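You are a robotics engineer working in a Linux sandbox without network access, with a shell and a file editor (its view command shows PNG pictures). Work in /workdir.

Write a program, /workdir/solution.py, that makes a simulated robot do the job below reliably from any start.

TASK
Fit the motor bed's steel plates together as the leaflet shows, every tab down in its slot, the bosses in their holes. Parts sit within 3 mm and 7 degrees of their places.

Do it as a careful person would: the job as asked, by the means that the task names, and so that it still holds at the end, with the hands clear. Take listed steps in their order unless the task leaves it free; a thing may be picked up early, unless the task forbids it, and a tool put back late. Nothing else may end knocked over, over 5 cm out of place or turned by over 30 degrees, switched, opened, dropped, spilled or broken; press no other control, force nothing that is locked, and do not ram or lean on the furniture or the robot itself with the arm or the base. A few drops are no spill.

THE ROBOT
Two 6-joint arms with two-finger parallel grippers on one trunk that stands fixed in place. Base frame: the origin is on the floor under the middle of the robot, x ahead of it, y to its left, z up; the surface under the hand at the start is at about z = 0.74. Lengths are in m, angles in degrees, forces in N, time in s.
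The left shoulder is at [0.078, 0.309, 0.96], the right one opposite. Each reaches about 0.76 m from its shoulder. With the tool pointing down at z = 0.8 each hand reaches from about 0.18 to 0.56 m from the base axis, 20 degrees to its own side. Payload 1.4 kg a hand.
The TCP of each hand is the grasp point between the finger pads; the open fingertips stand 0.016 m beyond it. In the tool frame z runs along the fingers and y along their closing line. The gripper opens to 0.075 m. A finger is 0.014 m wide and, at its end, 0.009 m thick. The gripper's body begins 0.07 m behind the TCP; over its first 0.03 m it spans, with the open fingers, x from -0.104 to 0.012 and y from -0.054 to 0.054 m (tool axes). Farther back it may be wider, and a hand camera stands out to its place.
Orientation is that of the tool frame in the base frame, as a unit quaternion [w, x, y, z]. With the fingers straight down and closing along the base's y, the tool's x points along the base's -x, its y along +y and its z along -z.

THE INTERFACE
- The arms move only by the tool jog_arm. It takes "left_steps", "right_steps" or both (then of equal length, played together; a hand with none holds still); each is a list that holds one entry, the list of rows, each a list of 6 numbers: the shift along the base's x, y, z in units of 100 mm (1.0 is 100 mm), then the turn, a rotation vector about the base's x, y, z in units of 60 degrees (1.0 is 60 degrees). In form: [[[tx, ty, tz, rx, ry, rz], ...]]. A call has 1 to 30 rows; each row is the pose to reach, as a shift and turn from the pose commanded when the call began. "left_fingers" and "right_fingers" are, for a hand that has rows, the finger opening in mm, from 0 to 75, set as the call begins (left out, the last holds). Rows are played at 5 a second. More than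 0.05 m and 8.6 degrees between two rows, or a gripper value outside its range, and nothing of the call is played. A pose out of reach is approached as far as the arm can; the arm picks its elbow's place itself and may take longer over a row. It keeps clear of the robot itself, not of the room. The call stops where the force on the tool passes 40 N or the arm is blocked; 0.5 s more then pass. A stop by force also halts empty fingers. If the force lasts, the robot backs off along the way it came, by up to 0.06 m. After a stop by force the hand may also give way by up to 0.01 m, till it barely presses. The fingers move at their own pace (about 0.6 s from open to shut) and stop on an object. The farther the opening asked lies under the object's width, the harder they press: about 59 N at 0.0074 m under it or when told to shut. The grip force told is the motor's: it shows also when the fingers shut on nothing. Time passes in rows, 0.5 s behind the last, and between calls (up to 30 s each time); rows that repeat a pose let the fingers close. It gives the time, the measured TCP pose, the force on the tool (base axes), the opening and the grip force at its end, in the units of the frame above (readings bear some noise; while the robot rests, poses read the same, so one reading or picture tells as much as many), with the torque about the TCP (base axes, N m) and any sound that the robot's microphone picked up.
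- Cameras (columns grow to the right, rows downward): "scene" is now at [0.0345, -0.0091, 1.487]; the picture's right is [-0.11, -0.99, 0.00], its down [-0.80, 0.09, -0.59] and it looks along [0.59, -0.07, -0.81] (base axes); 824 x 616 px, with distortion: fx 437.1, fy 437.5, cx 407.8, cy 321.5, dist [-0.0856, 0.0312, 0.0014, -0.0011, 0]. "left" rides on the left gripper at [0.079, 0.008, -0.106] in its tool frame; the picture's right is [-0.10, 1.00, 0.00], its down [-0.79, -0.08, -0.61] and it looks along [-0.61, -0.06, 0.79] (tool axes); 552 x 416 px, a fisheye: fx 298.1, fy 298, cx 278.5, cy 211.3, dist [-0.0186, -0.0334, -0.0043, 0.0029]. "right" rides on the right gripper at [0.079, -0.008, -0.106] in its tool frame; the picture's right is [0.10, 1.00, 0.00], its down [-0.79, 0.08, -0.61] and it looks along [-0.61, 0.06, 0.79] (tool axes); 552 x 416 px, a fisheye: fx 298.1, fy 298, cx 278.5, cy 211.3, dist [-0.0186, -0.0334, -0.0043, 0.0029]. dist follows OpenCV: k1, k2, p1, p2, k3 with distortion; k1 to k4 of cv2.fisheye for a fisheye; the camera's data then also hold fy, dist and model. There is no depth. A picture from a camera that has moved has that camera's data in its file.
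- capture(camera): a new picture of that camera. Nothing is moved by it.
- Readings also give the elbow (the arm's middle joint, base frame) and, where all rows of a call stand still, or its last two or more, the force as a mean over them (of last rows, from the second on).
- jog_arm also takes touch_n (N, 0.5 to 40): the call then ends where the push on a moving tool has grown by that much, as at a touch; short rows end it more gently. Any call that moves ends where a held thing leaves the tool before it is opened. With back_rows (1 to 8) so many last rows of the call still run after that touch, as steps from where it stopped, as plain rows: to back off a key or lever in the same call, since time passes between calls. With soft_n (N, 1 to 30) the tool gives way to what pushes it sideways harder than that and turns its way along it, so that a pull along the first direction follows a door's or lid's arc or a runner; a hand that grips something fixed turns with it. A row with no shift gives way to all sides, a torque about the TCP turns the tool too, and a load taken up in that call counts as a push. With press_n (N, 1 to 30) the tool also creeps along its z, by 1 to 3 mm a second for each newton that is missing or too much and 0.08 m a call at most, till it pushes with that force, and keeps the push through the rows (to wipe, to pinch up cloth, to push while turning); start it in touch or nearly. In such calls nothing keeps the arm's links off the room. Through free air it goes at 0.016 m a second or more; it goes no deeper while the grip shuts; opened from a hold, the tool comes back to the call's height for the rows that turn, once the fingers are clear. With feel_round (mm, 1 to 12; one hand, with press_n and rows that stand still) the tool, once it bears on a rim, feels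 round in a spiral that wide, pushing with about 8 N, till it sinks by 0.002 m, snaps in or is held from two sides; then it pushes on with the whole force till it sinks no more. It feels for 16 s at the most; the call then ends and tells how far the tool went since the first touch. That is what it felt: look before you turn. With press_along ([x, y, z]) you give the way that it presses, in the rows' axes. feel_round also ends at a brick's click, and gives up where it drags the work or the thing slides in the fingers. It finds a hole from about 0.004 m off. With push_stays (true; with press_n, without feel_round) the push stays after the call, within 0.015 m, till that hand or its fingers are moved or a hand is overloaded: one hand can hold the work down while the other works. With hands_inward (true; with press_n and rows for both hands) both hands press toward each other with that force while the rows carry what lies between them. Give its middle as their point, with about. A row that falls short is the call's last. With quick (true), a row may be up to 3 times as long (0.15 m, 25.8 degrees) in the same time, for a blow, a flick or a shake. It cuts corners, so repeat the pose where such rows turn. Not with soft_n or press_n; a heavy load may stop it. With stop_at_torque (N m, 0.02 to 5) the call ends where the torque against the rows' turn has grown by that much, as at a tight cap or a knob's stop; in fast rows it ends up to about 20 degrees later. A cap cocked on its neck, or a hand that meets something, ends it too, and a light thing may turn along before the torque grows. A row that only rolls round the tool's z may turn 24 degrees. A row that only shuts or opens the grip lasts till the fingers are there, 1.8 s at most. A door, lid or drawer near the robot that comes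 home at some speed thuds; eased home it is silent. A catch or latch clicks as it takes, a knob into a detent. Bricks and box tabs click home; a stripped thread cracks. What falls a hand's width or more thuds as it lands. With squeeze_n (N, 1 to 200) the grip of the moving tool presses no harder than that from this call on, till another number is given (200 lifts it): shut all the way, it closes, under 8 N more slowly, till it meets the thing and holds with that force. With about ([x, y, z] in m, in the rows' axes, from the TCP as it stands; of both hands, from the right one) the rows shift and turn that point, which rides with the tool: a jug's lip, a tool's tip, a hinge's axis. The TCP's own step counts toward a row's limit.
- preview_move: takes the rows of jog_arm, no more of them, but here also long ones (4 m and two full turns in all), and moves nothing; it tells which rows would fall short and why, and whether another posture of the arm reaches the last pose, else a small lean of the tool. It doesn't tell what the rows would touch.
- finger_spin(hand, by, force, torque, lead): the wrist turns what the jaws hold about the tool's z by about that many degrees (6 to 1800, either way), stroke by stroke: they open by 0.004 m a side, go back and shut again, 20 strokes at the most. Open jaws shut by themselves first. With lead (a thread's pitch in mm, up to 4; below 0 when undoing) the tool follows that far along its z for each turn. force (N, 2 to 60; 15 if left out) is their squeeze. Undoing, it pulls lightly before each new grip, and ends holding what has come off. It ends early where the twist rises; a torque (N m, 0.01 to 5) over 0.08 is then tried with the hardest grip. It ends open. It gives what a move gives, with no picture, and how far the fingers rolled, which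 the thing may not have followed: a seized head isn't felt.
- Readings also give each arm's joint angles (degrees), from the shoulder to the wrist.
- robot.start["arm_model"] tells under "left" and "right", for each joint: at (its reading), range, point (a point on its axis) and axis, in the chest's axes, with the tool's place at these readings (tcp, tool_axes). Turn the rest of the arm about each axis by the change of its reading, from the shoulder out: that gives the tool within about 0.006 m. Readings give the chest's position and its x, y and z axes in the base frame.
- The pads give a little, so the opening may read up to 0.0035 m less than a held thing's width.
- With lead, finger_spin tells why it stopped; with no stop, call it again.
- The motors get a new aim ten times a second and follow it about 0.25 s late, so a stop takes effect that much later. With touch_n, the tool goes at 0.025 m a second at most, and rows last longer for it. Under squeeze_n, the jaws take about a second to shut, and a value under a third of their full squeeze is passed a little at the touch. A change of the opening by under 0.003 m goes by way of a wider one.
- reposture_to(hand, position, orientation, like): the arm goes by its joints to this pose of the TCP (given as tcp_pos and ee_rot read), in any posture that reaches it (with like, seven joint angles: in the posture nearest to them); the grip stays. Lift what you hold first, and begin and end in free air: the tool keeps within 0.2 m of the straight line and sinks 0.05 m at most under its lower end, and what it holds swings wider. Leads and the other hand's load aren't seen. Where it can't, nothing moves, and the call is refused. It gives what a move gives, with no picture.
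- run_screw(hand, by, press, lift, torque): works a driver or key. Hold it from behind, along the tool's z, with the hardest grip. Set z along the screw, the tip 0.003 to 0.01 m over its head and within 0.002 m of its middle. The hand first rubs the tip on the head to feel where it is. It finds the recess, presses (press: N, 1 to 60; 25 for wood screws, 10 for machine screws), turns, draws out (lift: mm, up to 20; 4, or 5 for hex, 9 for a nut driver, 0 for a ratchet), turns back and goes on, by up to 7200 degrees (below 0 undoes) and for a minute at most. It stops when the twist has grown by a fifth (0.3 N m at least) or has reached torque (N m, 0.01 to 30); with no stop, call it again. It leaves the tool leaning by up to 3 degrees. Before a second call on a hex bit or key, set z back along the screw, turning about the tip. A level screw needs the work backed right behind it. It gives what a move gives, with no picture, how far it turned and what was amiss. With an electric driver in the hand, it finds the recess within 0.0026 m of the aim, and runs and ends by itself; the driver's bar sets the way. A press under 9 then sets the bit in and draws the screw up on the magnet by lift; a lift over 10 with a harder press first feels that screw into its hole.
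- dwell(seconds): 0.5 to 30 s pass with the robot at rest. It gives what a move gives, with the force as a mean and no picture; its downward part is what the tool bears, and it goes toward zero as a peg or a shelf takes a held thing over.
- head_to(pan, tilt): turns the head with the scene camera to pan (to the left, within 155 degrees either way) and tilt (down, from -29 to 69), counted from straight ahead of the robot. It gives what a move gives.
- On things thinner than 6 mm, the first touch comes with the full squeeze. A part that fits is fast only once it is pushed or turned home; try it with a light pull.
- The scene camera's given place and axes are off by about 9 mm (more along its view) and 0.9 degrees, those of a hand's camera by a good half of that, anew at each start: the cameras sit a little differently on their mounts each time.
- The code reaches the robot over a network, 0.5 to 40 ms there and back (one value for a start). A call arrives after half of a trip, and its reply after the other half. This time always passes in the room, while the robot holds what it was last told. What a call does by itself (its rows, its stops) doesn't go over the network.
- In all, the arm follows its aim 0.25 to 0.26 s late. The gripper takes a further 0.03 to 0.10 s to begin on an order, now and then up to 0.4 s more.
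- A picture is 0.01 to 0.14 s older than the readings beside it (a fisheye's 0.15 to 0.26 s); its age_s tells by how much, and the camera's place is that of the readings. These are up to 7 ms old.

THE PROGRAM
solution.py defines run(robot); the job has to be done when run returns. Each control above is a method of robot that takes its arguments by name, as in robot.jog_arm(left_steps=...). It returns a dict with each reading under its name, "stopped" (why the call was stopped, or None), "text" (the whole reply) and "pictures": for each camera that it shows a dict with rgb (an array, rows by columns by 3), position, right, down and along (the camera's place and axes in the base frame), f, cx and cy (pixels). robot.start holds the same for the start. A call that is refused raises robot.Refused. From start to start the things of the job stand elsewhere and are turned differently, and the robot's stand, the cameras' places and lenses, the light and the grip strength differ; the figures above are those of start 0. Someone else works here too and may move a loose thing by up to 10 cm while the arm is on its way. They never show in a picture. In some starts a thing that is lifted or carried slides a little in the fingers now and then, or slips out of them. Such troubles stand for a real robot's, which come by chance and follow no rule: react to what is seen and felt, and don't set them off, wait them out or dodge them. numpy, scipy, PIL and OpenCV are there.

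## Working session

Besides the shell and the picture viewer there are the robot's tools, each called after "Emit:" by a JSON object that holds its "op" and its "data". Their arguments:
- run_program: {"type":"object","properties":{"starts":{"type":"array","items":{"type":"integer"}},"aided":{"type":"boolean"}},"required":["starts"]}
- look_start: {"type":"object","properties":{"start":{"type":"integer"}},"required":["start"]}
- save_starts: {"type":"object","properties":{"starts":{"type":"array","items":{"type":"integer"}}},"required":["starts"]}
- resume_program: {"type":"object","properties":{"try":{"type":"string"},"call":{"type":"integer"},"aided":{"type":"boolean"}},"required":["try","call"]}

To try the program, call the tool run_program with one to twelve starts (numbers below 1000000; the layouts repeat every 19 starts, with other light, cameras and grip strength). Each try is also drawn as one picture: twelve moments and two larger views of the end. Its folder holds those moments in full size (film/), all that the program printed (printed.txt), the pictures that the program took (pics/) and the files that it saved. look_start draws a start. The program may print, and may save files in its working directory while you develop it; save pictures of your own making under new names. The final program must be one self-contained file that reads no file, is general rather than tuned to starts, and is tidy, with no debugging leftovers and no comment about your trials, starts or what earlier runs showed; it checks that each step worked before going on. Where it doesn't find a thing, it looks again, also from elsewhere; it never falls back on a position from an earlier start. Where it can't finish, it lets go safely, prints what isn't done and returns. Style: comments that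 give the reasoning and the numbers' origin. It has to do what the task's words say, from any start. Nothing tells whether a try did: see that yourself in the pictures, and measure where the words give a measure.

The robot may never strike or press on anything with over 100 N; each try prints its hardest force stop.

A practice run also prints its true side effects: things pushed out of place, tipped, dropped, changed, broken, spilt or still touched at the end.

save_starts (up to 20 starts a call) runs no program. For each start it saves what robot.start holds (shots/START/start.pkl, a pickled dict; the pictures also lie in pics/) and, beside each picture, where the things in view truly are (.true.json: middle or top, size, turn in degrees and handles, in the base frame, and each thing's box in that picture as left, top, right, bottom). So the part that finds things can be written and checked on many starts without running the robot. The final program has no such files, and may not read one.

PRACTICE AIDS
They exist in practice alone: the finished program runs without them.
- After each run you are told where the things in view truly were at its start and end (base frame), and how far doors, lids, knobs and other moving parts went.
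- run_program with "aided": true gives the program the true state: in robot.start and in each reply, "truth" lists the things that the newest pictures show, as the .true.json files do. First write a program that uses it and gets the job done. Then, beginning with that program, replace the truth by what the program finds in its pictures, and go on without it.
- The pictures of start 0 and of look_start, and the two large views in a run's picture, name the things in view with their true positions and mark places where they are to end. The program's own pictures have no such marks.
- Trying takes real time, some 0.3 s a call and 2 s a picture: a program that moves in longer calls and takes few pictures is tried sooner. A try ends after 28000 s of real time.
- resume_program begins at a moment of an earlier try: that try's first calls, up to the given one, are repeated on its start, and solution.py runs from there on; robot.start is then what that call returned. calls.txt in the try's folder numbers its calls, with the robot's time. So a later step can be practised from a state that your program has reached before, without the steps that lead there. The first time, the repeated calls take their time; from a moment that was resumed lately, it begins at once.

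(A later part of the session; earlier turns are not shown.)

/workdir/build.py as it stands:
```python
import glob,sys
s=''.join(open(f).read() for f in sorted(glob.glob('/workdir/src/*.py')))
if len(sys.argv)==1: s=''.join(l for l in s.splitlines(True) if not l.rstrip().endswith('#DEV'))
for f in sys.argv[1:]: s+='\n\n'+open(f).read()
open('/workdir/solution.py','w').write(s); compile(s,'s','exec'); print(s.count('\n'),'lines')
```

```bash
cd /workdir && cat src/d_arm_model.py src/g_survey.py
```

```text
# --------------------------------------------------------------------------------------
# The arm as a chain of six joints, and the hand as a set of shapes.
# --------------------------------------------------------------------------------------

# From robot.start["arm_model"], at the posture with the upper arm upright and the fingers straight down.
# The angles here count from that posture, about these axes for both arms.
JOINT_AXES = np.array([EZ, EY, EY, EY, EX, EZ])
LINKS = np.array([(0.02, 0, 0), (0, 0, 0.264), (0.245, 0, 0.06), (0, 0, -0.074), (0, 0, 0), (-0.044, 0, -0.1663)])
SHOULDER = {"left": np.array([0.06, 0.3, 0.96]), "right": np.array([0.06, -0.3, 0.96])}
DOWN = np.diag([-1.0, 1.0, -1.0])
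WIDE = 75 * MM                    # the fingers' largest opening
FOREARM_SLANT = np.arctan2(LINKS[2, 0], LINKS[2, 2])
LOWEST = np.array([-140, -88, -FOREARM_SLANT / DEG, -178, -88, -118]) * DEG
HIGHEST = np.array([140, 118, 85, -2, 88, 118]) * DEG


def forward(hand, angles):
    """The tool's pose, the joints' places, and the Jacobian (shift and turn in the room's axes)."""
    axes, at, places, spins = np.eye(3), SHOULDER[hand], [], []
    for axis, link, angle in zip(JOINT_AXES, LINKS, angles):
        places.append(at)
        spins.append(axes @ axis)
        axes = axes @ rotation(axis * angle)
        at = at + axes @ link
    places, spins = np.array(places), np.array(spins)
    return pose(at, axes @ DOWN), places, np.vstack([cross(spins, at - places).T, spins.T])


def backward(hand, tool):
    """Joint angles for one or many poses of the tool, elbow up; out of reach, the elbow comes out overstretched."""
    axes = tool[..., :3, :3] @ DOWN
    x, y, z = (tool[..., :3, 3] - axes @ LINKS[5] - SHOULDER[hand]).T
    swing = np.arctan2(y, x)
    forth, side, rise = axes.T.swapaxes(0, 1)
    forth, side = np.cos(swing) * forth + np.sin(swing) * side, np.cos(swing) * side - np.sin(swing) * forth
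    pitch = np.arctan2(forth[2], rise[2])
    out = np.hypot(x, y) - LINKS[0, 0] - LINKS[3, 2] * np.sin(pitch)
    up = z - LINKS[3, 2] * np.cos(pitch)
    upper, fore = LINKS[1, 2], np.hypot(LINKS[2, 0], LINKS[2, 2])
    bend = np.arccos(np.minimum(np.maximum((out ** 2 + up ** 2 - upper ** 2 - fore ** 2) / (2 * upper * fore), -1), 1))
    lift = np.arctan2(out, up) - np.arctan2(fore * np.sin(bend), upper + fore * np.cos(bend))
    elbow = bend - FOREARM_SLANT
    return np.array([swing, lift, elbow, pitch - lift - elbow,
                     -np.arctan2(side[2], np.hypot(side[0], side[1])), np.arctan2(side[0], side[1])]).T


def leeway(angles):
    """Degrees to the nearest joint limit. The last 12 degrees of the elbow add only 3 mm of reach and are left out."""
    return np.minimum(angles - LOWEST - [0, 0, 12 * DEG, 0, 0, 0], HIGHEST - angles).min(-1) / DEG


def tool_axes(yaw, pitch=0.0, roll=0.0):
    """Fingers down, camera on the near side of `yaw`; a negative pitch points the fingers away from the camera."""
    return rotation(EZ * yaw * DEG) @ rotation(EY * pitch * DEG) @ rotation(EX * roll * DEG) @ DOWN


# Where the hand cameras are meant to sit in the tool's frame (from the task; the right is the left mirrored).
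MOUNT = {hand: pose((0.0795, side * 0.0077, -0.1066), orthonormal(np.array(
    [[-side * 0.098, -0.787, -0.609], [0.995, -side * 0.077, -side * 0.060], [0, -0.612, 0.791]])))
    for hand, side in zip(HANDS, (1, -1))}

# A finger from the side, in three slices with their thickness: the task's sizes, and the steps of its back as felt
# by lowering it onto an edge.
FINGER_SLICES = [([(7, 16), (-7, 16), (-7, 4.2), (-32, 4.2), (-32, -11), (7, -11)], 9),
                 ([(7, -11), (-32, -11), (-32, -13.8), (-50, -13.8), (-50, -32), (7, -32)], 18),
                 ([(7, -32), (-70, -32), (-70, -50), (-102, -50), (-102, -70), (7, -70)], 25)]
FINGERS = {side: Shape("finger", [Prism(outline, *sorted((0, -side * thick)), along="y")
                                  for outline, thick in FINGER_SLICES], 2 * MM) for side in (1, -1)}
PALM = Shape("gripper", [Prism(rectangle(-46, 0, 116, 108), -100, -70),
                         Prism(circle(-44, 0, 64, 8), -200, -100)], 4 * MM)
CAMERA = Shape("hand camera", [Prism([(62, -112), (88, -94), (107, -122), (80, -142)], -22, 22, along="y"),
                               Prism(rectangle(26, 0, 84, 26), -122, -104)], 4 * MM)
LIMBS = {joint: Shape("arm", [Prism(rectangle(0, 0, 70, 80), -35, np.linalg.norm(LINKS[joint]) / MM + 35)], 8 * MM)
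         for joint in (1, 2, 3)}

# The finger's edges that stand out against the bench in the hand's own camera (x, y from the pad, z in mm).
FINGER_LINES = [[(6.6, 0.3, 14.3), (6.6, 2.3, 14.3)],
                [(6.6, 2.5, 14.3), (6.6, 3.1, 12.3), (6.6, 5.6, -1.7), (6.6, 8, -13.7), (6.6, 11.4, -21.7), (6.6, 21.8, -46.7)],
                [(-6.3, 0, 12.3), (-14.6, 0, 3.3), (-19.7, 0, -3.7), (-34.9, 0, -27.7)]]
FINGER_WIRES = {side: Shape("finger", [], lines=[np.array(line) * [1, side, 1] for line in FINGER_LINES]) for side in (1, -1)}


def find_mount(hand, pictures, opening):
    """The camera's pose in the tool's frame, from where the open fingers show in its pictures."""
    views = [View(picture) for picture in pictures]
    for view in views:
        view.pose = MOUNT[hand]
    wires = [Thing(FINGER_WIRES[side], shift(y=side * opening / 2)) for side in (1, -1)]
    offsets = grid(1.5 * MM, 15 * MM, 15 * MM, 33 * MM) @ MOUNT[hand][:3, :3].T     # it strays most along its view
    starts = scan([Edges(view, wires, gap=6) for view in views[:3]], [np.eye(4)], offsets, 1.5, 5, 3 * MM)
    result = best_fit(views, wires, MOUNT[hand], spreads((4, 4, 8), 0.3), (), starts, gap=2)
    return inverse(result.motion) @ MOUNT[hand]


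def blank_own_hand(view, mount, opening):
    back = inverse(mount)
    outer = FINGER_LINES[0] + FINGER_LINES[1] + [(7, 25.5, -57), (9, 25.5, -70), (-20, 25.5, -70)]
    for side in (1, -1):
        for inner in ([(-50, 0, -45)] + FINGER_LINES[2][::-1], [(7, 0, -70)]):
            view.blank(apply(back, (np.array(outer + inner) * MM + [0, opening / 2, 0]) * [1, side, 1]), 3)
    rim = [(9, y, -61) for y in range(-55, 56, 10)] + [(12, y, -100) for y in (55, 20)] + [(30, 0, -106)] + [(12, y, -100) for y in (-20, -55)]
    view.blank(apply(back, np.array(rim) * MM), 3)


def hand_things(tool, opening):
    fingers = [Thing(FINGERS[side], tool @ shift(y=side * opening / 2)) for side in (1, -1)]
    return fingers + [Thing(PALM, tool), Thing(CAMERA, tool)]


@functools.lru_cache(maxsize=256)
def hand_probes(opening):
    return np.vstack([thing.probes for thing in hand_things(np.eye(4), opening)])


def limb_things(places):
    across = unit(cross(EZ, places[1] - places[0]))
    along = {joint: unit(places[joint + 1] - places[joint]) for joint in LIMBS}
    return [Thing(LIMBS[joint], pose(places[joint], np.c_[cross(across, z), across, z])) for joint, z in along.items()]


def own_gap(hand, angles):
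    """How far the hand is from where the robot would stop it for its deck or its upper arm. It goes by the readings."""
    tool, places, _ = forward(hand, angles)
    probes = apply(tool, np.vstack([PALM.probes, CAMERA.probes]))
    return min(limb_things(places)[0].nearest(probes, 0.05) - 10 * MM, BODY.nearest(probes, 0.04))


class Calibration:
    """How the true tool pose follows from the joints' readings, learnt from pictures of the sole plate.

    Unknown are the shoulder's pose (6), and for each joint its zero, its give under gravity and its backlash,
    and a last small correction at the tool (6).
    """
    # Give (rad per N m) and backlash (degrees) as measured on these arms; the task tells how far the zeros stray.
    USUAL = np.r_[np.zeros(4), -0.7 * DEG, np.zeros(7), np.array([0, 0.4, 1, 6, 4, 0.5]) / 1000,
                  np.array([-0.19, -0.04, -0.02, -0.04, -0.07, -0.04]) * DEG, np.zeros(6)]
    SPREAD = np.r_[spreads((20, 20, 6), 0.7), np.full(6, 2.5 * DEG), np.array([1, 1, 2, 3, 3, 2]) / 1000, np.full(6, 0.04 * DEG),
                   spreads(0.8, 0.25)]
    SCATTER = spreads(0.5, 0.1)   # what no such model explains

    def __init__(self, hand):
        self.hand, self.values, self.samples = hand, self.USUAL.copy(), []
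        self.mount, self.unshift = MOUNT[hand], np.eye(4)
        self.covariance = np.diag(self.SPREAD ** 2)

    def _chain(self, angles, side, load):
        tool, places, slopes = forward(self.hand, angles)
        # About a kilogram each sits at the elbow, at the wrist and in the hand.
        masses = [(2, 1.0, places[2]), (3, 1.0, places[3]), (6, 1.0, apply(tool, np.array([-0.035, 0, -0.08]))),
                  (6, load, tool[:3, 3])]
        torque = sum(-9.81 * mass * cross(slopes[3:].T, at - places)[:, 2] * (np.arange(6) < joints)
                     for joints, mass, at in masses)
        v = self.values
        tool, places, slopes = forward(self.hand, angles + v[6:12] + v[12:18] * torque + v[18:24] * side)
        base = about(SHOULDER[self.hand], from_six(v[:6]))
        return base @ tool @ from_six(v[24:]), apply(base, places), slopes, torque

    def tool(self, angles, side, load):
        return self._chain(angles, side, load)[:2]

    def camera(self, angles, side, load):
        """The camera's pose, and how it changes with each unknown."""
        tool, _, joints, torque = self._chain(angles, side, load)
        camera = tool @ self.mount

        def about_point(point, axes):
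            return np.block([[axes, cross(axes.T, camera[:3, 3] - point).T], [np.zeros((3, 3)), axes]])
        joints = about_point(tool[:3, 3], np.eye(3)) @ joints
        return camera, np.hstack([about_point(SHOULDER[self.hand], np.eye(3)), joints, joints * torque, joints * side,
                                  about_point(tool[:3, 3], tool[:3, :3])])

    def learn(self, state, seen, covariance):
        """`state` is what camera() takes, `seen` where the picture put the camera."""
        self.samples.append((state, seen, np.linalg.inv(covariance + np.diag(self.SCATTER ** 2))))
        self.solve()

    def solve(self):
        used = self.samples[:12] + self.samples[12:][-40:]
        for _ in range(3 if len(used) < 12 else 1):
            matrix = np.diag(self.SPREAD ** -2.0)
            pull = matrix @ (self.USUAL - self.values)
            for state, seen, weight in used:
                camera, slopes = self.camera(*state)
                miss = difference(seen, camera)
                weight = weight / (1 + (miss @ weight @ miss / 30) * (len(used) > 5))   # a bad picture counts less
                matrix += slopes.T @ weight @ slopes
                pull += slopes.T @ weight @ miss
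            self.covariance = np.linalg.inv(matrix)
            self.values = self.values + self.covariance @ pull
        self.unshift = inverse(about(SHOULDER[self.hand], from_six(self.values[:6])))


# --------------------------------------------------------------------------------------
# Finding the parts.
# --------------------------------------------------------------------------------------

def standing(shape, x, y):
    """A plate in the groove at y of a stand, its lowest point on the 8 mm board."""
    return Thing(shape, shift(x * MM, y * MM, 8 * MM - shape.box[0, 2]))


STANDS = {SHORT_STAND: [standing(END_RIB, 0, y) for y in both_ways(78)] + [standing(MIDDLE_RIB, 0, y) for y in both_ways(26)],
          LONG_STAND: [standing(LONG_RIB, 0, y) for y in (0, -55)] + [standing(EYE, x, 55) for x in both_ways(50)]}
FLAT = spreads((6, 6, 0), (0, 0, 3))
CONVINCING = 0.55                 # true fits find 0.6 to 0.9 of their edges, false ones about 0.3


def placed(things, place):
    return [Thing(thing.shape, place @ thing.pose) for thing in things]


def clearest(views, point, count):
    """The views that show this point largest."""
    seeing = [view for view in views
              if (point - view.eye) @ view.pose[:3, 2] > 0 and view.shows(view.project(point) + grid(5, 10, 10)).any()]
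    return sorted(seeing, key=lambda view: np.linalg.norm(point - view.eye) / view.focal[0])[:count]


def telling(result, shape):
    """A fit's support. A boss's head looks alike from both ends, so its bore or spigot has to match nearly as well."""
    if shape is not BOSS or not result.count:
        return result.support
    inner = np.hypot(*BOSS.points[np.concatenate([edges.index for edges in result.sets]), :2].T) < 8 * MM
    return min(result.support, (result.each[inner].sum() + 2) / (inner.sum() + 4) + 0.17)


def refit(views, thing, others, spread, frame, motions=None, offsets=None):
    """Fit a thing near where it is believed to be, and move it there. Motions and offsets widen the search."""
    gap, hits = 2 if thing.shape in (BOSS, EYE) else 3, [(0, np.eye(4))]
    if offsets is not None:
        hits += scan([Edges(view, [thing], others, gap) for view in views], motions or [np.eye(4)], offsets, 1.5, apart=3 * MM)
    result = best_fit(views, [thing], frame, spread, others, hits, reach=(6, 4, 2.5, 1.5, 1, 1), gap=gap)
    thing.pose, result.support = result.motion @ thing.pose, telling(result, thing.shape)
    return result


def find_fixture(edge_map, things, yaws, known):
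    """The pose at which these things, which stand level on the bench, match best, and the fit there."""
    poses = [shift(z=TABLE) @ turn(EZ, yaw) for yaw in yaws]
    fits = []
    for _, place in edge_map.find(*top_edges(things, 110), poses):
        result = fit(clearest(edge_map.views, place[:3, 3], 5), placed(things, place), place, FLAT, known,
                     reach=(6, 4, 4, 2.5, 1.5, 1), gap=5)
        fits.append((result.motion @ place, result))
    return max(fits, key=lambda entry: entry[1].support * min(entry[1].count, 300))


def find_leaflet(view, sole):
    """It stands somewhere behind the work and leans back by 30 degrees."""
    foot = pose(sole.pose[:3, 3] + [0.37, 0, -8 * MM])
    leaflet = Thing(LEAFLET, foot @ turn(EY, -60))
    turns = [about(foot[:3, 3], turn(EZ, yaw)) for yaw in range(-16, 17, 2)]
    starts = scan([Edges(view, [leaflet])], turns, grid(4 * MM, 0.12, 0.2, 0), 2.0)
    leaflet.pose = best_fit([view], [leaflet], foot, spreads((100, 100, 2), (0, 2, 10)), (), starts).motion @ leaflet.pose
    return leaflet


def resting(shape, roll, pitch, base, yaws, spin=0):
    """Poses over the origin with the shape tilted so (degrees), and its lowest point `base` mm above the bench."""
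    tilt = turn(EY, pitch) @ turn(EX, roll) @ turn(EY, spin)
    return [shift(z=TABLE + base * MM - apply(tilt, shape.points)[:, 2].min()) @ turn(EZ, yaw) @ tilt for yaw in yaws]


def lined_up(view, thing, others):
    """The view, shifted by the few millimetres that its camera may be off, so that it shows a small thing where it is."""
    result = fit([view], [thing], pose(thing.middle, view.pose[:3, :3]), spreads((2, 2, 0), 0), others, reach=(3.5, 2, 1), gap=2)
    view = copy.copy(view)
    view.pose = inverse(result.motion) @ view.pose
    return view


def settle(views, thing, others):
    """Fit a roughly placed part; how well it then matches (0 if it sinks into another thing or floats)."""
    def fit_to(views, reach):
        result = fit(views, [thing], pose(thing.middle, None if thing.shape is BOSS else thing.pose[:3, :3]), spread, others,
                     reach=reach, gap=gap)
        thing.pose = result.motion @ thing.pose
        return result
    spread, gap = {RAIL: (spreads(5, (10, 4, 3)), 4), BOSS: (spreads(3, (2, 2, 8)), 2)}.get(thing.shape, (spreads(5, (8, 6, 4)), 3))
    if thing.shape is not BOSS:   # seen edge on, a flat part is a mere line, for which any edge would do
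        face = thing.pose[:3, 2 if thing.shape is RAIL else 1]
        views = [view for view in views if abs(unit(thing.middle - view.eye) @ face) > 0.22]
    views = clearest(views, thing.middle, 5)
    result = fit_to(views, (5, 3.5, 2.5, 1.5, 1))
    if thing.shape is BOSS and len(views) > 1 and result.support > 0.3:
        result = fit_to([lined_up(view, thing, others) for view in views], (2.5, 1.5, 1))
    if result.count < 40 or thing.overlaps(others) or abs(Obstacles(others).clearance([thing])) > 3 * MM:
        return 0.0
    if thing.shape is BOSS:
        return telling(result, BOSS)
    # A seam in the bench would do for the long edges, so the short ones have to match as well.
    long = np.abs(np.vstack([edges.tangents for edges in result.sets]) @ thing.pose[:3, 0]) > 0.8
    return min(result.each[group].sum() / (group.sum() + 4) for group in (long, ~long))


def distinct(found):
    """Of (match, thing) pairs, the best that leave each other room."""
    kept = []
    for match, thing in sorted(found, key=lambda entry: -entry[0]):
        if match > 0 and not thing.overlaps([t for _, t in kept]):
            kept.append((match, thing))
    return kept


def likely_poses(views, shape, region):
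    """Of a rail or a plate. A rail mostly lies about level, and that is quickly tried; one that has fallen may lean any way."""
    edge_map = EdgeMap(views, region)
    # Roll, pitch and the height of the lowest point: the sole plate is 8 mm high, the block and the rest about 13.
    for lie in ((0, 0, 8), (0, 0, 0), (0, 0, 13), (25, 0, 1), (0, 8, 0), (0, 16, 2)) if shape is RAIL else ():
        poses = resting(shape, *lie, range(0, 360, 4))
        edges = top_edges([Thing(shape, poses[0])], 70)
        # A row of holes also matches one hole further on, and a long edge of anything matches all along itself.
        for _, motion in edge_map.find(*edges, [place @ inverse(poses[0]) for place in poses], [15 * MM] * 2 + [0.07] * 6):
            yield motion @ poses[0]
    yield from EdgeVolume(views, region).find(shape, 80)


def find_flat_part(views, shape, known, region):
    """The likeliest rail or plate that is not among the known things, and how well it matches."""
    views, best = [unexplained(view, known) for view in views], (0.0, None)
    for place in likely_poses(views, shape, region):
        thing = Thing(shape, place)
        best = max(best, (settle(views, thing, known), thing), key=lambda entry: entry[0])
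        if best[0] > 0.65:
            break
    return best


def surfaces(spot, things):
    """Heights over the bench of what a small thing near this spot may rest on."""
    columns = spot + grid(8 * MM, 8 * MM, 8 * MM)
    levels = np.arange(0.5, 80) * MM
    points = np.c_[np.repeat(columns, len(levels), 0), np.tile(TABLE + levels, len(columns))]
    inside = np.any([thing.shape.distance(apply(inverse(thing.pose), points)) < 0 for thing in things], 0)
    tops = (inside.reshape(len(columns), -1) * (levels + 0.5 * MM)).max(1)
    heights, votes = np.unique(np.round(tops / (4 * MM)) * 4 * MM, return_counts=True)
    return heights[np.argsort(-votes)[:2]]


def boss_at(views, spot, known, reach=13 * MM, tries=3):
    """The likeliest boss near a spot, and how well it matches.

    It rests on its spigot, on its side, on the rims of both (which stand 4.8 mm out and 5.3 mm apart) or on its head.
    """
    views, offsets = clearest(views, np.r_[spot, TABLE + 12 * MM], 4), grid(1.5 * MM, reach, reach, 0)
    near = [thing for thing in known if np.linalg.norm(thing.middle[:2] - spot) < thing.shape.radius + 0.12]
    best = (0.0, None)
    for tilt, yaws in ((0, [0]), (90, range(0, 360, 20)), (np.arctan2(5.3, 4.8) / DEG, range(0, 360, 20)), (180, [0])):
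        hits = []
        for height in surfaces(spot, known):
            for place in resting(BOSS, 0, tilt, height / MM, yaws):
                boss = Thing(BOSS, shift(*spot) @ place)
                sets = [Edges(view, [boss], near, 2) for view in views]
                hits += [(score, motion @ boss.pose) for score, motion in scan(sets, [np.eye(4)], offsets, 1.0, 2, 3 * MM)]
        for _, place in sorted(hits, key=lambda hit: -hit[0])[:tries]:
            boss = Thing(BOSS, place)
            best = max(best, (settle(views, boss, known), boss), key=lambda entry: entry[0])
        if best[0] > 0.7:
            break
    return best


def find_bosses(views, known, count, region):
    found, edge_map = [], EdgeMap(views, region, known)
    # One that has fallen may also lie on top of the ribs and rails, some 70 mm up.
    high = [spot for spot in edge_map.spots(4, 80 * MM) if surfaces(spot, known).max() > 50 * MM]
    for spot in high + edge_map.spots(count + 9, 12 * MM, 20 * MM):
        sure = [thing for match, thing in found if match > 0.62]
        if len(sure) < count and all(np.linalg.norm(thing.middle[:2] - spot) > 25 * MM for thing in sure):
            found = distinct(found + [boss_at(views, spot, known)])
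    # The glare on a lying boss draws the first fits aside, so the doubtful ones get many more.
    if sum(match > 0.62 for match, _ in found) < count:
        found += [boss_at(views, thing.middle[:2], known, 9 * MM, 12) for match, thing in found[:count + 1] if match <= 0.62]
    return distinct(found)


def find_parts(views, shape, known, count, region):
    """Up to so many parts of one shape, as (match, thing) pairs."""
    if shape is BOSS:
        return find_bosses(views, known, count, region)[:count]
    found = []
    for _ in range(count):
        found = distinct(found + [find_flat_part(views, shape, known + [thing for _, thing in found], region)])
    return found


def survey(bench):
    """Find everything on the bench, and learn on the way where the hands truly go."""
    bench.park(*bench.arms.values())
    views = [bench.find_sole()]
    for arm in bench.arms.values():
        views += bench.calibrate(arm)
    leaflet = find_leaflet(views[0], bench.sole)
    bench.wall = leaflet.pose[0, 3] + 0.04
    known = [bench.sole, leaflet]
    for shape, turns in ((SHORT_STAND, 180), (LONG_STAND, 360), (REST, 180), (BLOCK, 180)):
        things = [Thing(shape, np.eye(4))] + STANDS.get(shape, [])
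        place, result = find_fixture(EdgeMap(views, bench.region, known), things, range(0, turns, 3), known)
        known += placed(things, place)
        trace(shape.name, place[:3, 3], result.support)  #DEV
    for thing in known:
        if thing.shape in PLATES:     # they lean in their grooves
            result = refit(clearest(views, thing.middle, 5), thing, known, spreads((4, 1, 0.3), (5, 0.2, 0.7)), thing.pose)
            trace(thing.shape.name, result.six * UNITS, result.support)  #DEV
    for shape, count in ((RAIL, 2), (BOSS, 4)):
        found = find_parts(views, shape, known, count, bench.region)
        trace(*[(t.shape.name, t.middle.round(3), round(m, 2)) for m, t in found])  #DEV
        found += [(0, Thing(shape, bench.sole.pose)) for _ in range(count - len(found))]
        known += [thing for match, thing in found if match >= CONVINCING]
        bench.missing += [thing for match, thing in found if match < CONVINCING]
    bench.loose = [thing for thing in known if thing.shape in PARTS]
    bench.fixtures += [thing for thing in known[1:] if thing.shape not in PARTS]
    bench.floor = TABLE
```

```bash
cd /workdir && cp solution.py v/solution_029_dev.py && python3 build.py && python3 - <<'E'
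import ast,collections,re
s=open('/workdir/solution.py').read(); t=ast.parse(s)
loads=collections.Counter(); defs={}
attr_store=collections.Counter(); attr_load=collections.Counter()
for n in ast.walk(t):
    if isinstance(n,ast.Name) and isinstance(n.ctx,ast.Load): loads[n.id]+=1
    if isinstance(n,ast.Attribute):
        (attr_load if isinstance(n.ctx,ast.Load) else attr_store)[n.attr]+=1
    if isinstance(n,(ast.FunctionDef,ast.ClassDef)): defs[n.name]=n.lineno
print('unused defs',[d for d in defs if not loads[d] and not attr_load[d] and not d.startswith('__')])
print('unused attrs',[a for a in attr_store if not attr_load[a]])
for n in t.body:
    if isinstance(n,ast.Assign):
        for x in ast.walk(n.targets[0]):
            if isinstance(x,ast.Name) and not loads[x.id]: print('unused global',x.id)
for f in ast.walk(t):
    if isinstance(f,ast.FunctionDef):
        st={x.id for x in ast.walk(f) if isinstance(x,ast.Name) and isinstance(x.ctx,ast.Store)}|{a.arg for a in f.args.args}
        ld={x.id for x in ast.walk(f) if isinstance(x,ast.Name) and isinstance(x.ctx,ast.Load)}
        u=st-ld-{'_','self'}
        if u: print(f.name,u)
print(max(map(len,s.splitlines())), sum(len(l)>130 for l in s.splitlines()), sum(len(l)>140 for l in s.splitlines()))
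print(re.findall(r'.*(?:trace|show\(|peek|checkpoint|DEV|open\().*',s))
E
python3 -m pyflakes solution.py 2>&1 | head
```

```text
2928 lines
unused defs ['angle_between', 'run']
unused attrs ['outline', 'owner', 'six']
survey {'result'}
hand_over {'thing'}
watch {'score'}
set_in {'attempt'}
144 14 3
['    sine, cosine = np.linalg.norm(skew), (np.trace(matrix) - 1) / 2']
python3.13: No module named pyflakes
```

```bash
cd /workdir && for n in "short plate stand" "long plate stand" "rail rest" "boss block"; do echo "$n: $(cat runs/02[2-9]_*/trace.txt 2>/dev/null | grep -E "^[0-9]+ $n \[" | awk '{print $NF}' | sort -n | head -5 | tr '\n' ' ') n=$(cat runs/02[2-9]_*/trace.txt | grep -cE "^[0-9]+ $n \[")"; done; cat runs/02[2-9]_*/trace.txt | grep -E "^[0-9]+ (sloped end rib|square middle rib|long rib|lifting eye) \[" | awk '{print $NF}' | sort -n | head -5 | tr '\n' ' '; echo; awk 'length>130 {print FILENAME":"FNR": "$0}' src/*.py | grep -v '#DEV'; cat ed.py; cat e7.py; cat e10.py; cat e11.py
```

```text
short plate stand: 0.45 0.46 0.47 0.49 0.50  n=55
long plate stand: 0.54 0.59 0.59 0.60 0.60  n=55
rail rest: 0.44 0.48 0.48 0.49 0.54  n=55
boss block: 0.59 0.60 0.66 0.67 0.70  n=55
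0.52 0.52 0.55 0.57 0.58 
src/b_shapes.py:206:         return any(a.nearest(apply(b.pose, b.shape.core), MM) < -0.5 * MM for other in others for a, b in ((self, other), (other, self))
src/c_vision.py:395:             edges.append(cv2.GaussianBlur(np.dstack([yy - xx, -2 * xy]) * (view.usable / (xx + yy + 36))[..., None], (0, 0), blur))
src/c_vision.py:457:             if len(kept) < keep and all(np.abs(shape.distance(apply(inverse(other) @ place, shape.probes))).max() > 6 * MM for other in kept):
src/d_arm_model.py:103:     rim = [(9, y, -61) for y in range(-55, 56, 10)] + [(12, y, -100) for y in (55, 20)] + [(30, 0, -106)] + [(12, y, -100) for y in (-20, -55)]
src/f_bench.py:218:                 (0.25, 0.05, 20, -5, 0), (0.2, 0.22, 10, -15, 0), (0, 0.06, -15, -5, -12), (0, 0.2, 0, -15, 10), (0, 0.26, 70, -25, 0))):
src/g_survey.py:89:     spread, gap = {RAIL: (spreads(5, (10, 4, 3)), 4), BOSS: (spreads(3, (2, 2, 8)), 2)}.get(thing.shape, (spreads(5, (8, 6, 4)), 3))
src/h_plan.py:28:             if not any(thing.shape is place.shape and np.linalg.norm(thing.middle - place.middle) < 8 * MM for thing in bench.fitted)]
src/h_plan.py:298:     return cheapest((plan_move(picks, groove, obstacles) for groove in free_grooves(bench, thing)) if thing.shape is EYE else picks)
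src/h_plan.py:360:                    if first.clearance(hand_things(flip @ grip.tool, 21 * MM), 3 * MM) >= 3 * MM and leads_on(taker, grip) == direct]
src/ii_drag.py:61:             cv2.fillConvexPoly(taken, cv2.convexHull(np.rint((apply(thing.pose, corners)[:, 1::-1] - corner[::-1]) / cell).astype(np.int32)), 1)
src/ii_drag.py:94:         fine = (crowd < 1.1 * least[parent] + 3 * MM) & (np.sum(moves * last[:, 2:], 1) < 0.25 * STRIDE) & (room(states[:, :2]) > 4 * MM)
src/ii_drag.py:125:         searches += [(pointer, drag_paths(pointer, start, room)) for start in starts if room(start[:2]) > 4 * MM and pointer.can(start)]
src/ii_drag.py:187:         self.cost, self.pointer, self.start, self.way, self.force, self.idle, self.length = cost, pointer, start, way, force, idle, length
src/k_run.py:70:     if thing.shape is place.shape and thing.balks < 3 and not any(on_the_work(bench, part) for part in bench.loose if part is not thing):
def sub(f,a,b,n=1):
    p='/workdir/src/'+f if not f.startswith('/') else f; s=open(p).read()
    assert s.count(a)>=1, 'not found: '+a[:60]
    assert n!=1 or s.count(a)==1, 'ambiguous: '+a[:60]
    open(p,'w').write(s.replace(a,b))
def redef(f,name,new):
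    """replace a top-level def/class or a method (name 'Class.method')"""
    import ast
    p='/workdir/src/'+f; s=open(p).read(); node=ast.parse(s)
    for part in name.split('.'): node=[n for n in node.body if getattr(n,'name',None)==part][0]
    L=s.split('\n'); a=min([node.lineno]+[d.lineno for d in node.decorator_list])-1
    new=new.strip('\n')
    open(p,'w').write('\n'.join(L[:a]+(new.split('\n') if new else [])+L[node.end_lineno+(0 if new else 1+('.' not in name)):]))
def run(robot):
    cv2.setNumThreads(1)
    robot=Recorder(robot); _T['r']=robot
    try:
        if robot.start['time']>1:
            path,n=open('/workdir/v/resume.txt').read().split(); _T['base']=int(n); open('base.txt','w').write(path+' '+n); b=restore('/workdir/runs/%s/cp%s.pkl'%(path,n),robot)
        else:
            b=Bench(robot); survey(b)
        if os.path.exists('/workdir/v/peek'): _T['peek']=b
        do_job(b); any(attempt(b,clear_hands) for _ in range(4)); trace('END',len(open_places(b)),'open')
    except BaseException:
        trace(traceback.format_exc()); print(traceback.format_exc(limit=-1,chain=False)[-300:])
    finally: robot.save()
def run(robot):
    cv2.setNumThreads(1)
    robot=Recorder(robot); _T['r']=robot
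    try:
        path,n=open('/workdir/v/resume.txt').read().split()[:2]; _T['base']=int(n); open('base.txt','w').write(path+' '+n); b=restore('/workdir/runs/%s/cp%s.pkl'%(path,n),robot)
        want=len(open_places(b))-int((open('/workdir/v/resume.txt').read().split()+[1])[2]); bad=0
        while len(open_places(b))>want and bad<6:
            checkpoint(b); bad+=not attempt(b,next_step)
        checkpoint(b); trace('END',len(open_places(b)),'open')
    except BaseException:
        trace(traceback.format_exc()); print(traceback.format_exc(limit=-1,chain=False)[-300:])
    finally: robot.save()
# dev only: the hand lets go of chosen parts on their way, to practise the recovery
import sys
_travel=Bench.travel; _S={}
def _staged(self,arm,goal,fingers=None):
    if not (arm.held and sys._getframe(1).f_code.co_name=='set_in' and len(self.fitted) in _S['when']): return _travel(self,arm,goal,fingers)
    _S['when'].remove(len(self.fitted)); follow=arm.follow; share=_S['rng'].uniform(0.5,0.95)
    def cut(path,fingers=None):
        del arm.follow; n=max(1,int(share*(len(path)-2))); follow(path[:n]); trace('STAGED DROP',arm.held.shape.name,share,apply(arm.tool@arm.grip,arm.held.shape.middle))
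        follow(path[n:n+2],fingers=min(arm.opening+14*MM,WIDE)); follow([arm.goal]*3,fingers=0)
    arm.follow=cut
    try: _travel(self,arm,goal,fingers)
    finally: arm.__dict__.pop('follow',None)
Bench.travel=_staged
_run=run
def run(robot):
    _S['rng']=np.random.default_rng(int(robot.start['pictures']['scene']['rgb'][::7,::7].sum())+int(open('/workdir/v/seed').read()))
    _S['when']={int(_S['rng'].choice(g)) for g in ((1,2,3),(4,5),(6,7),(8,9),(10,11,12,13))}
    _run(robot)
```

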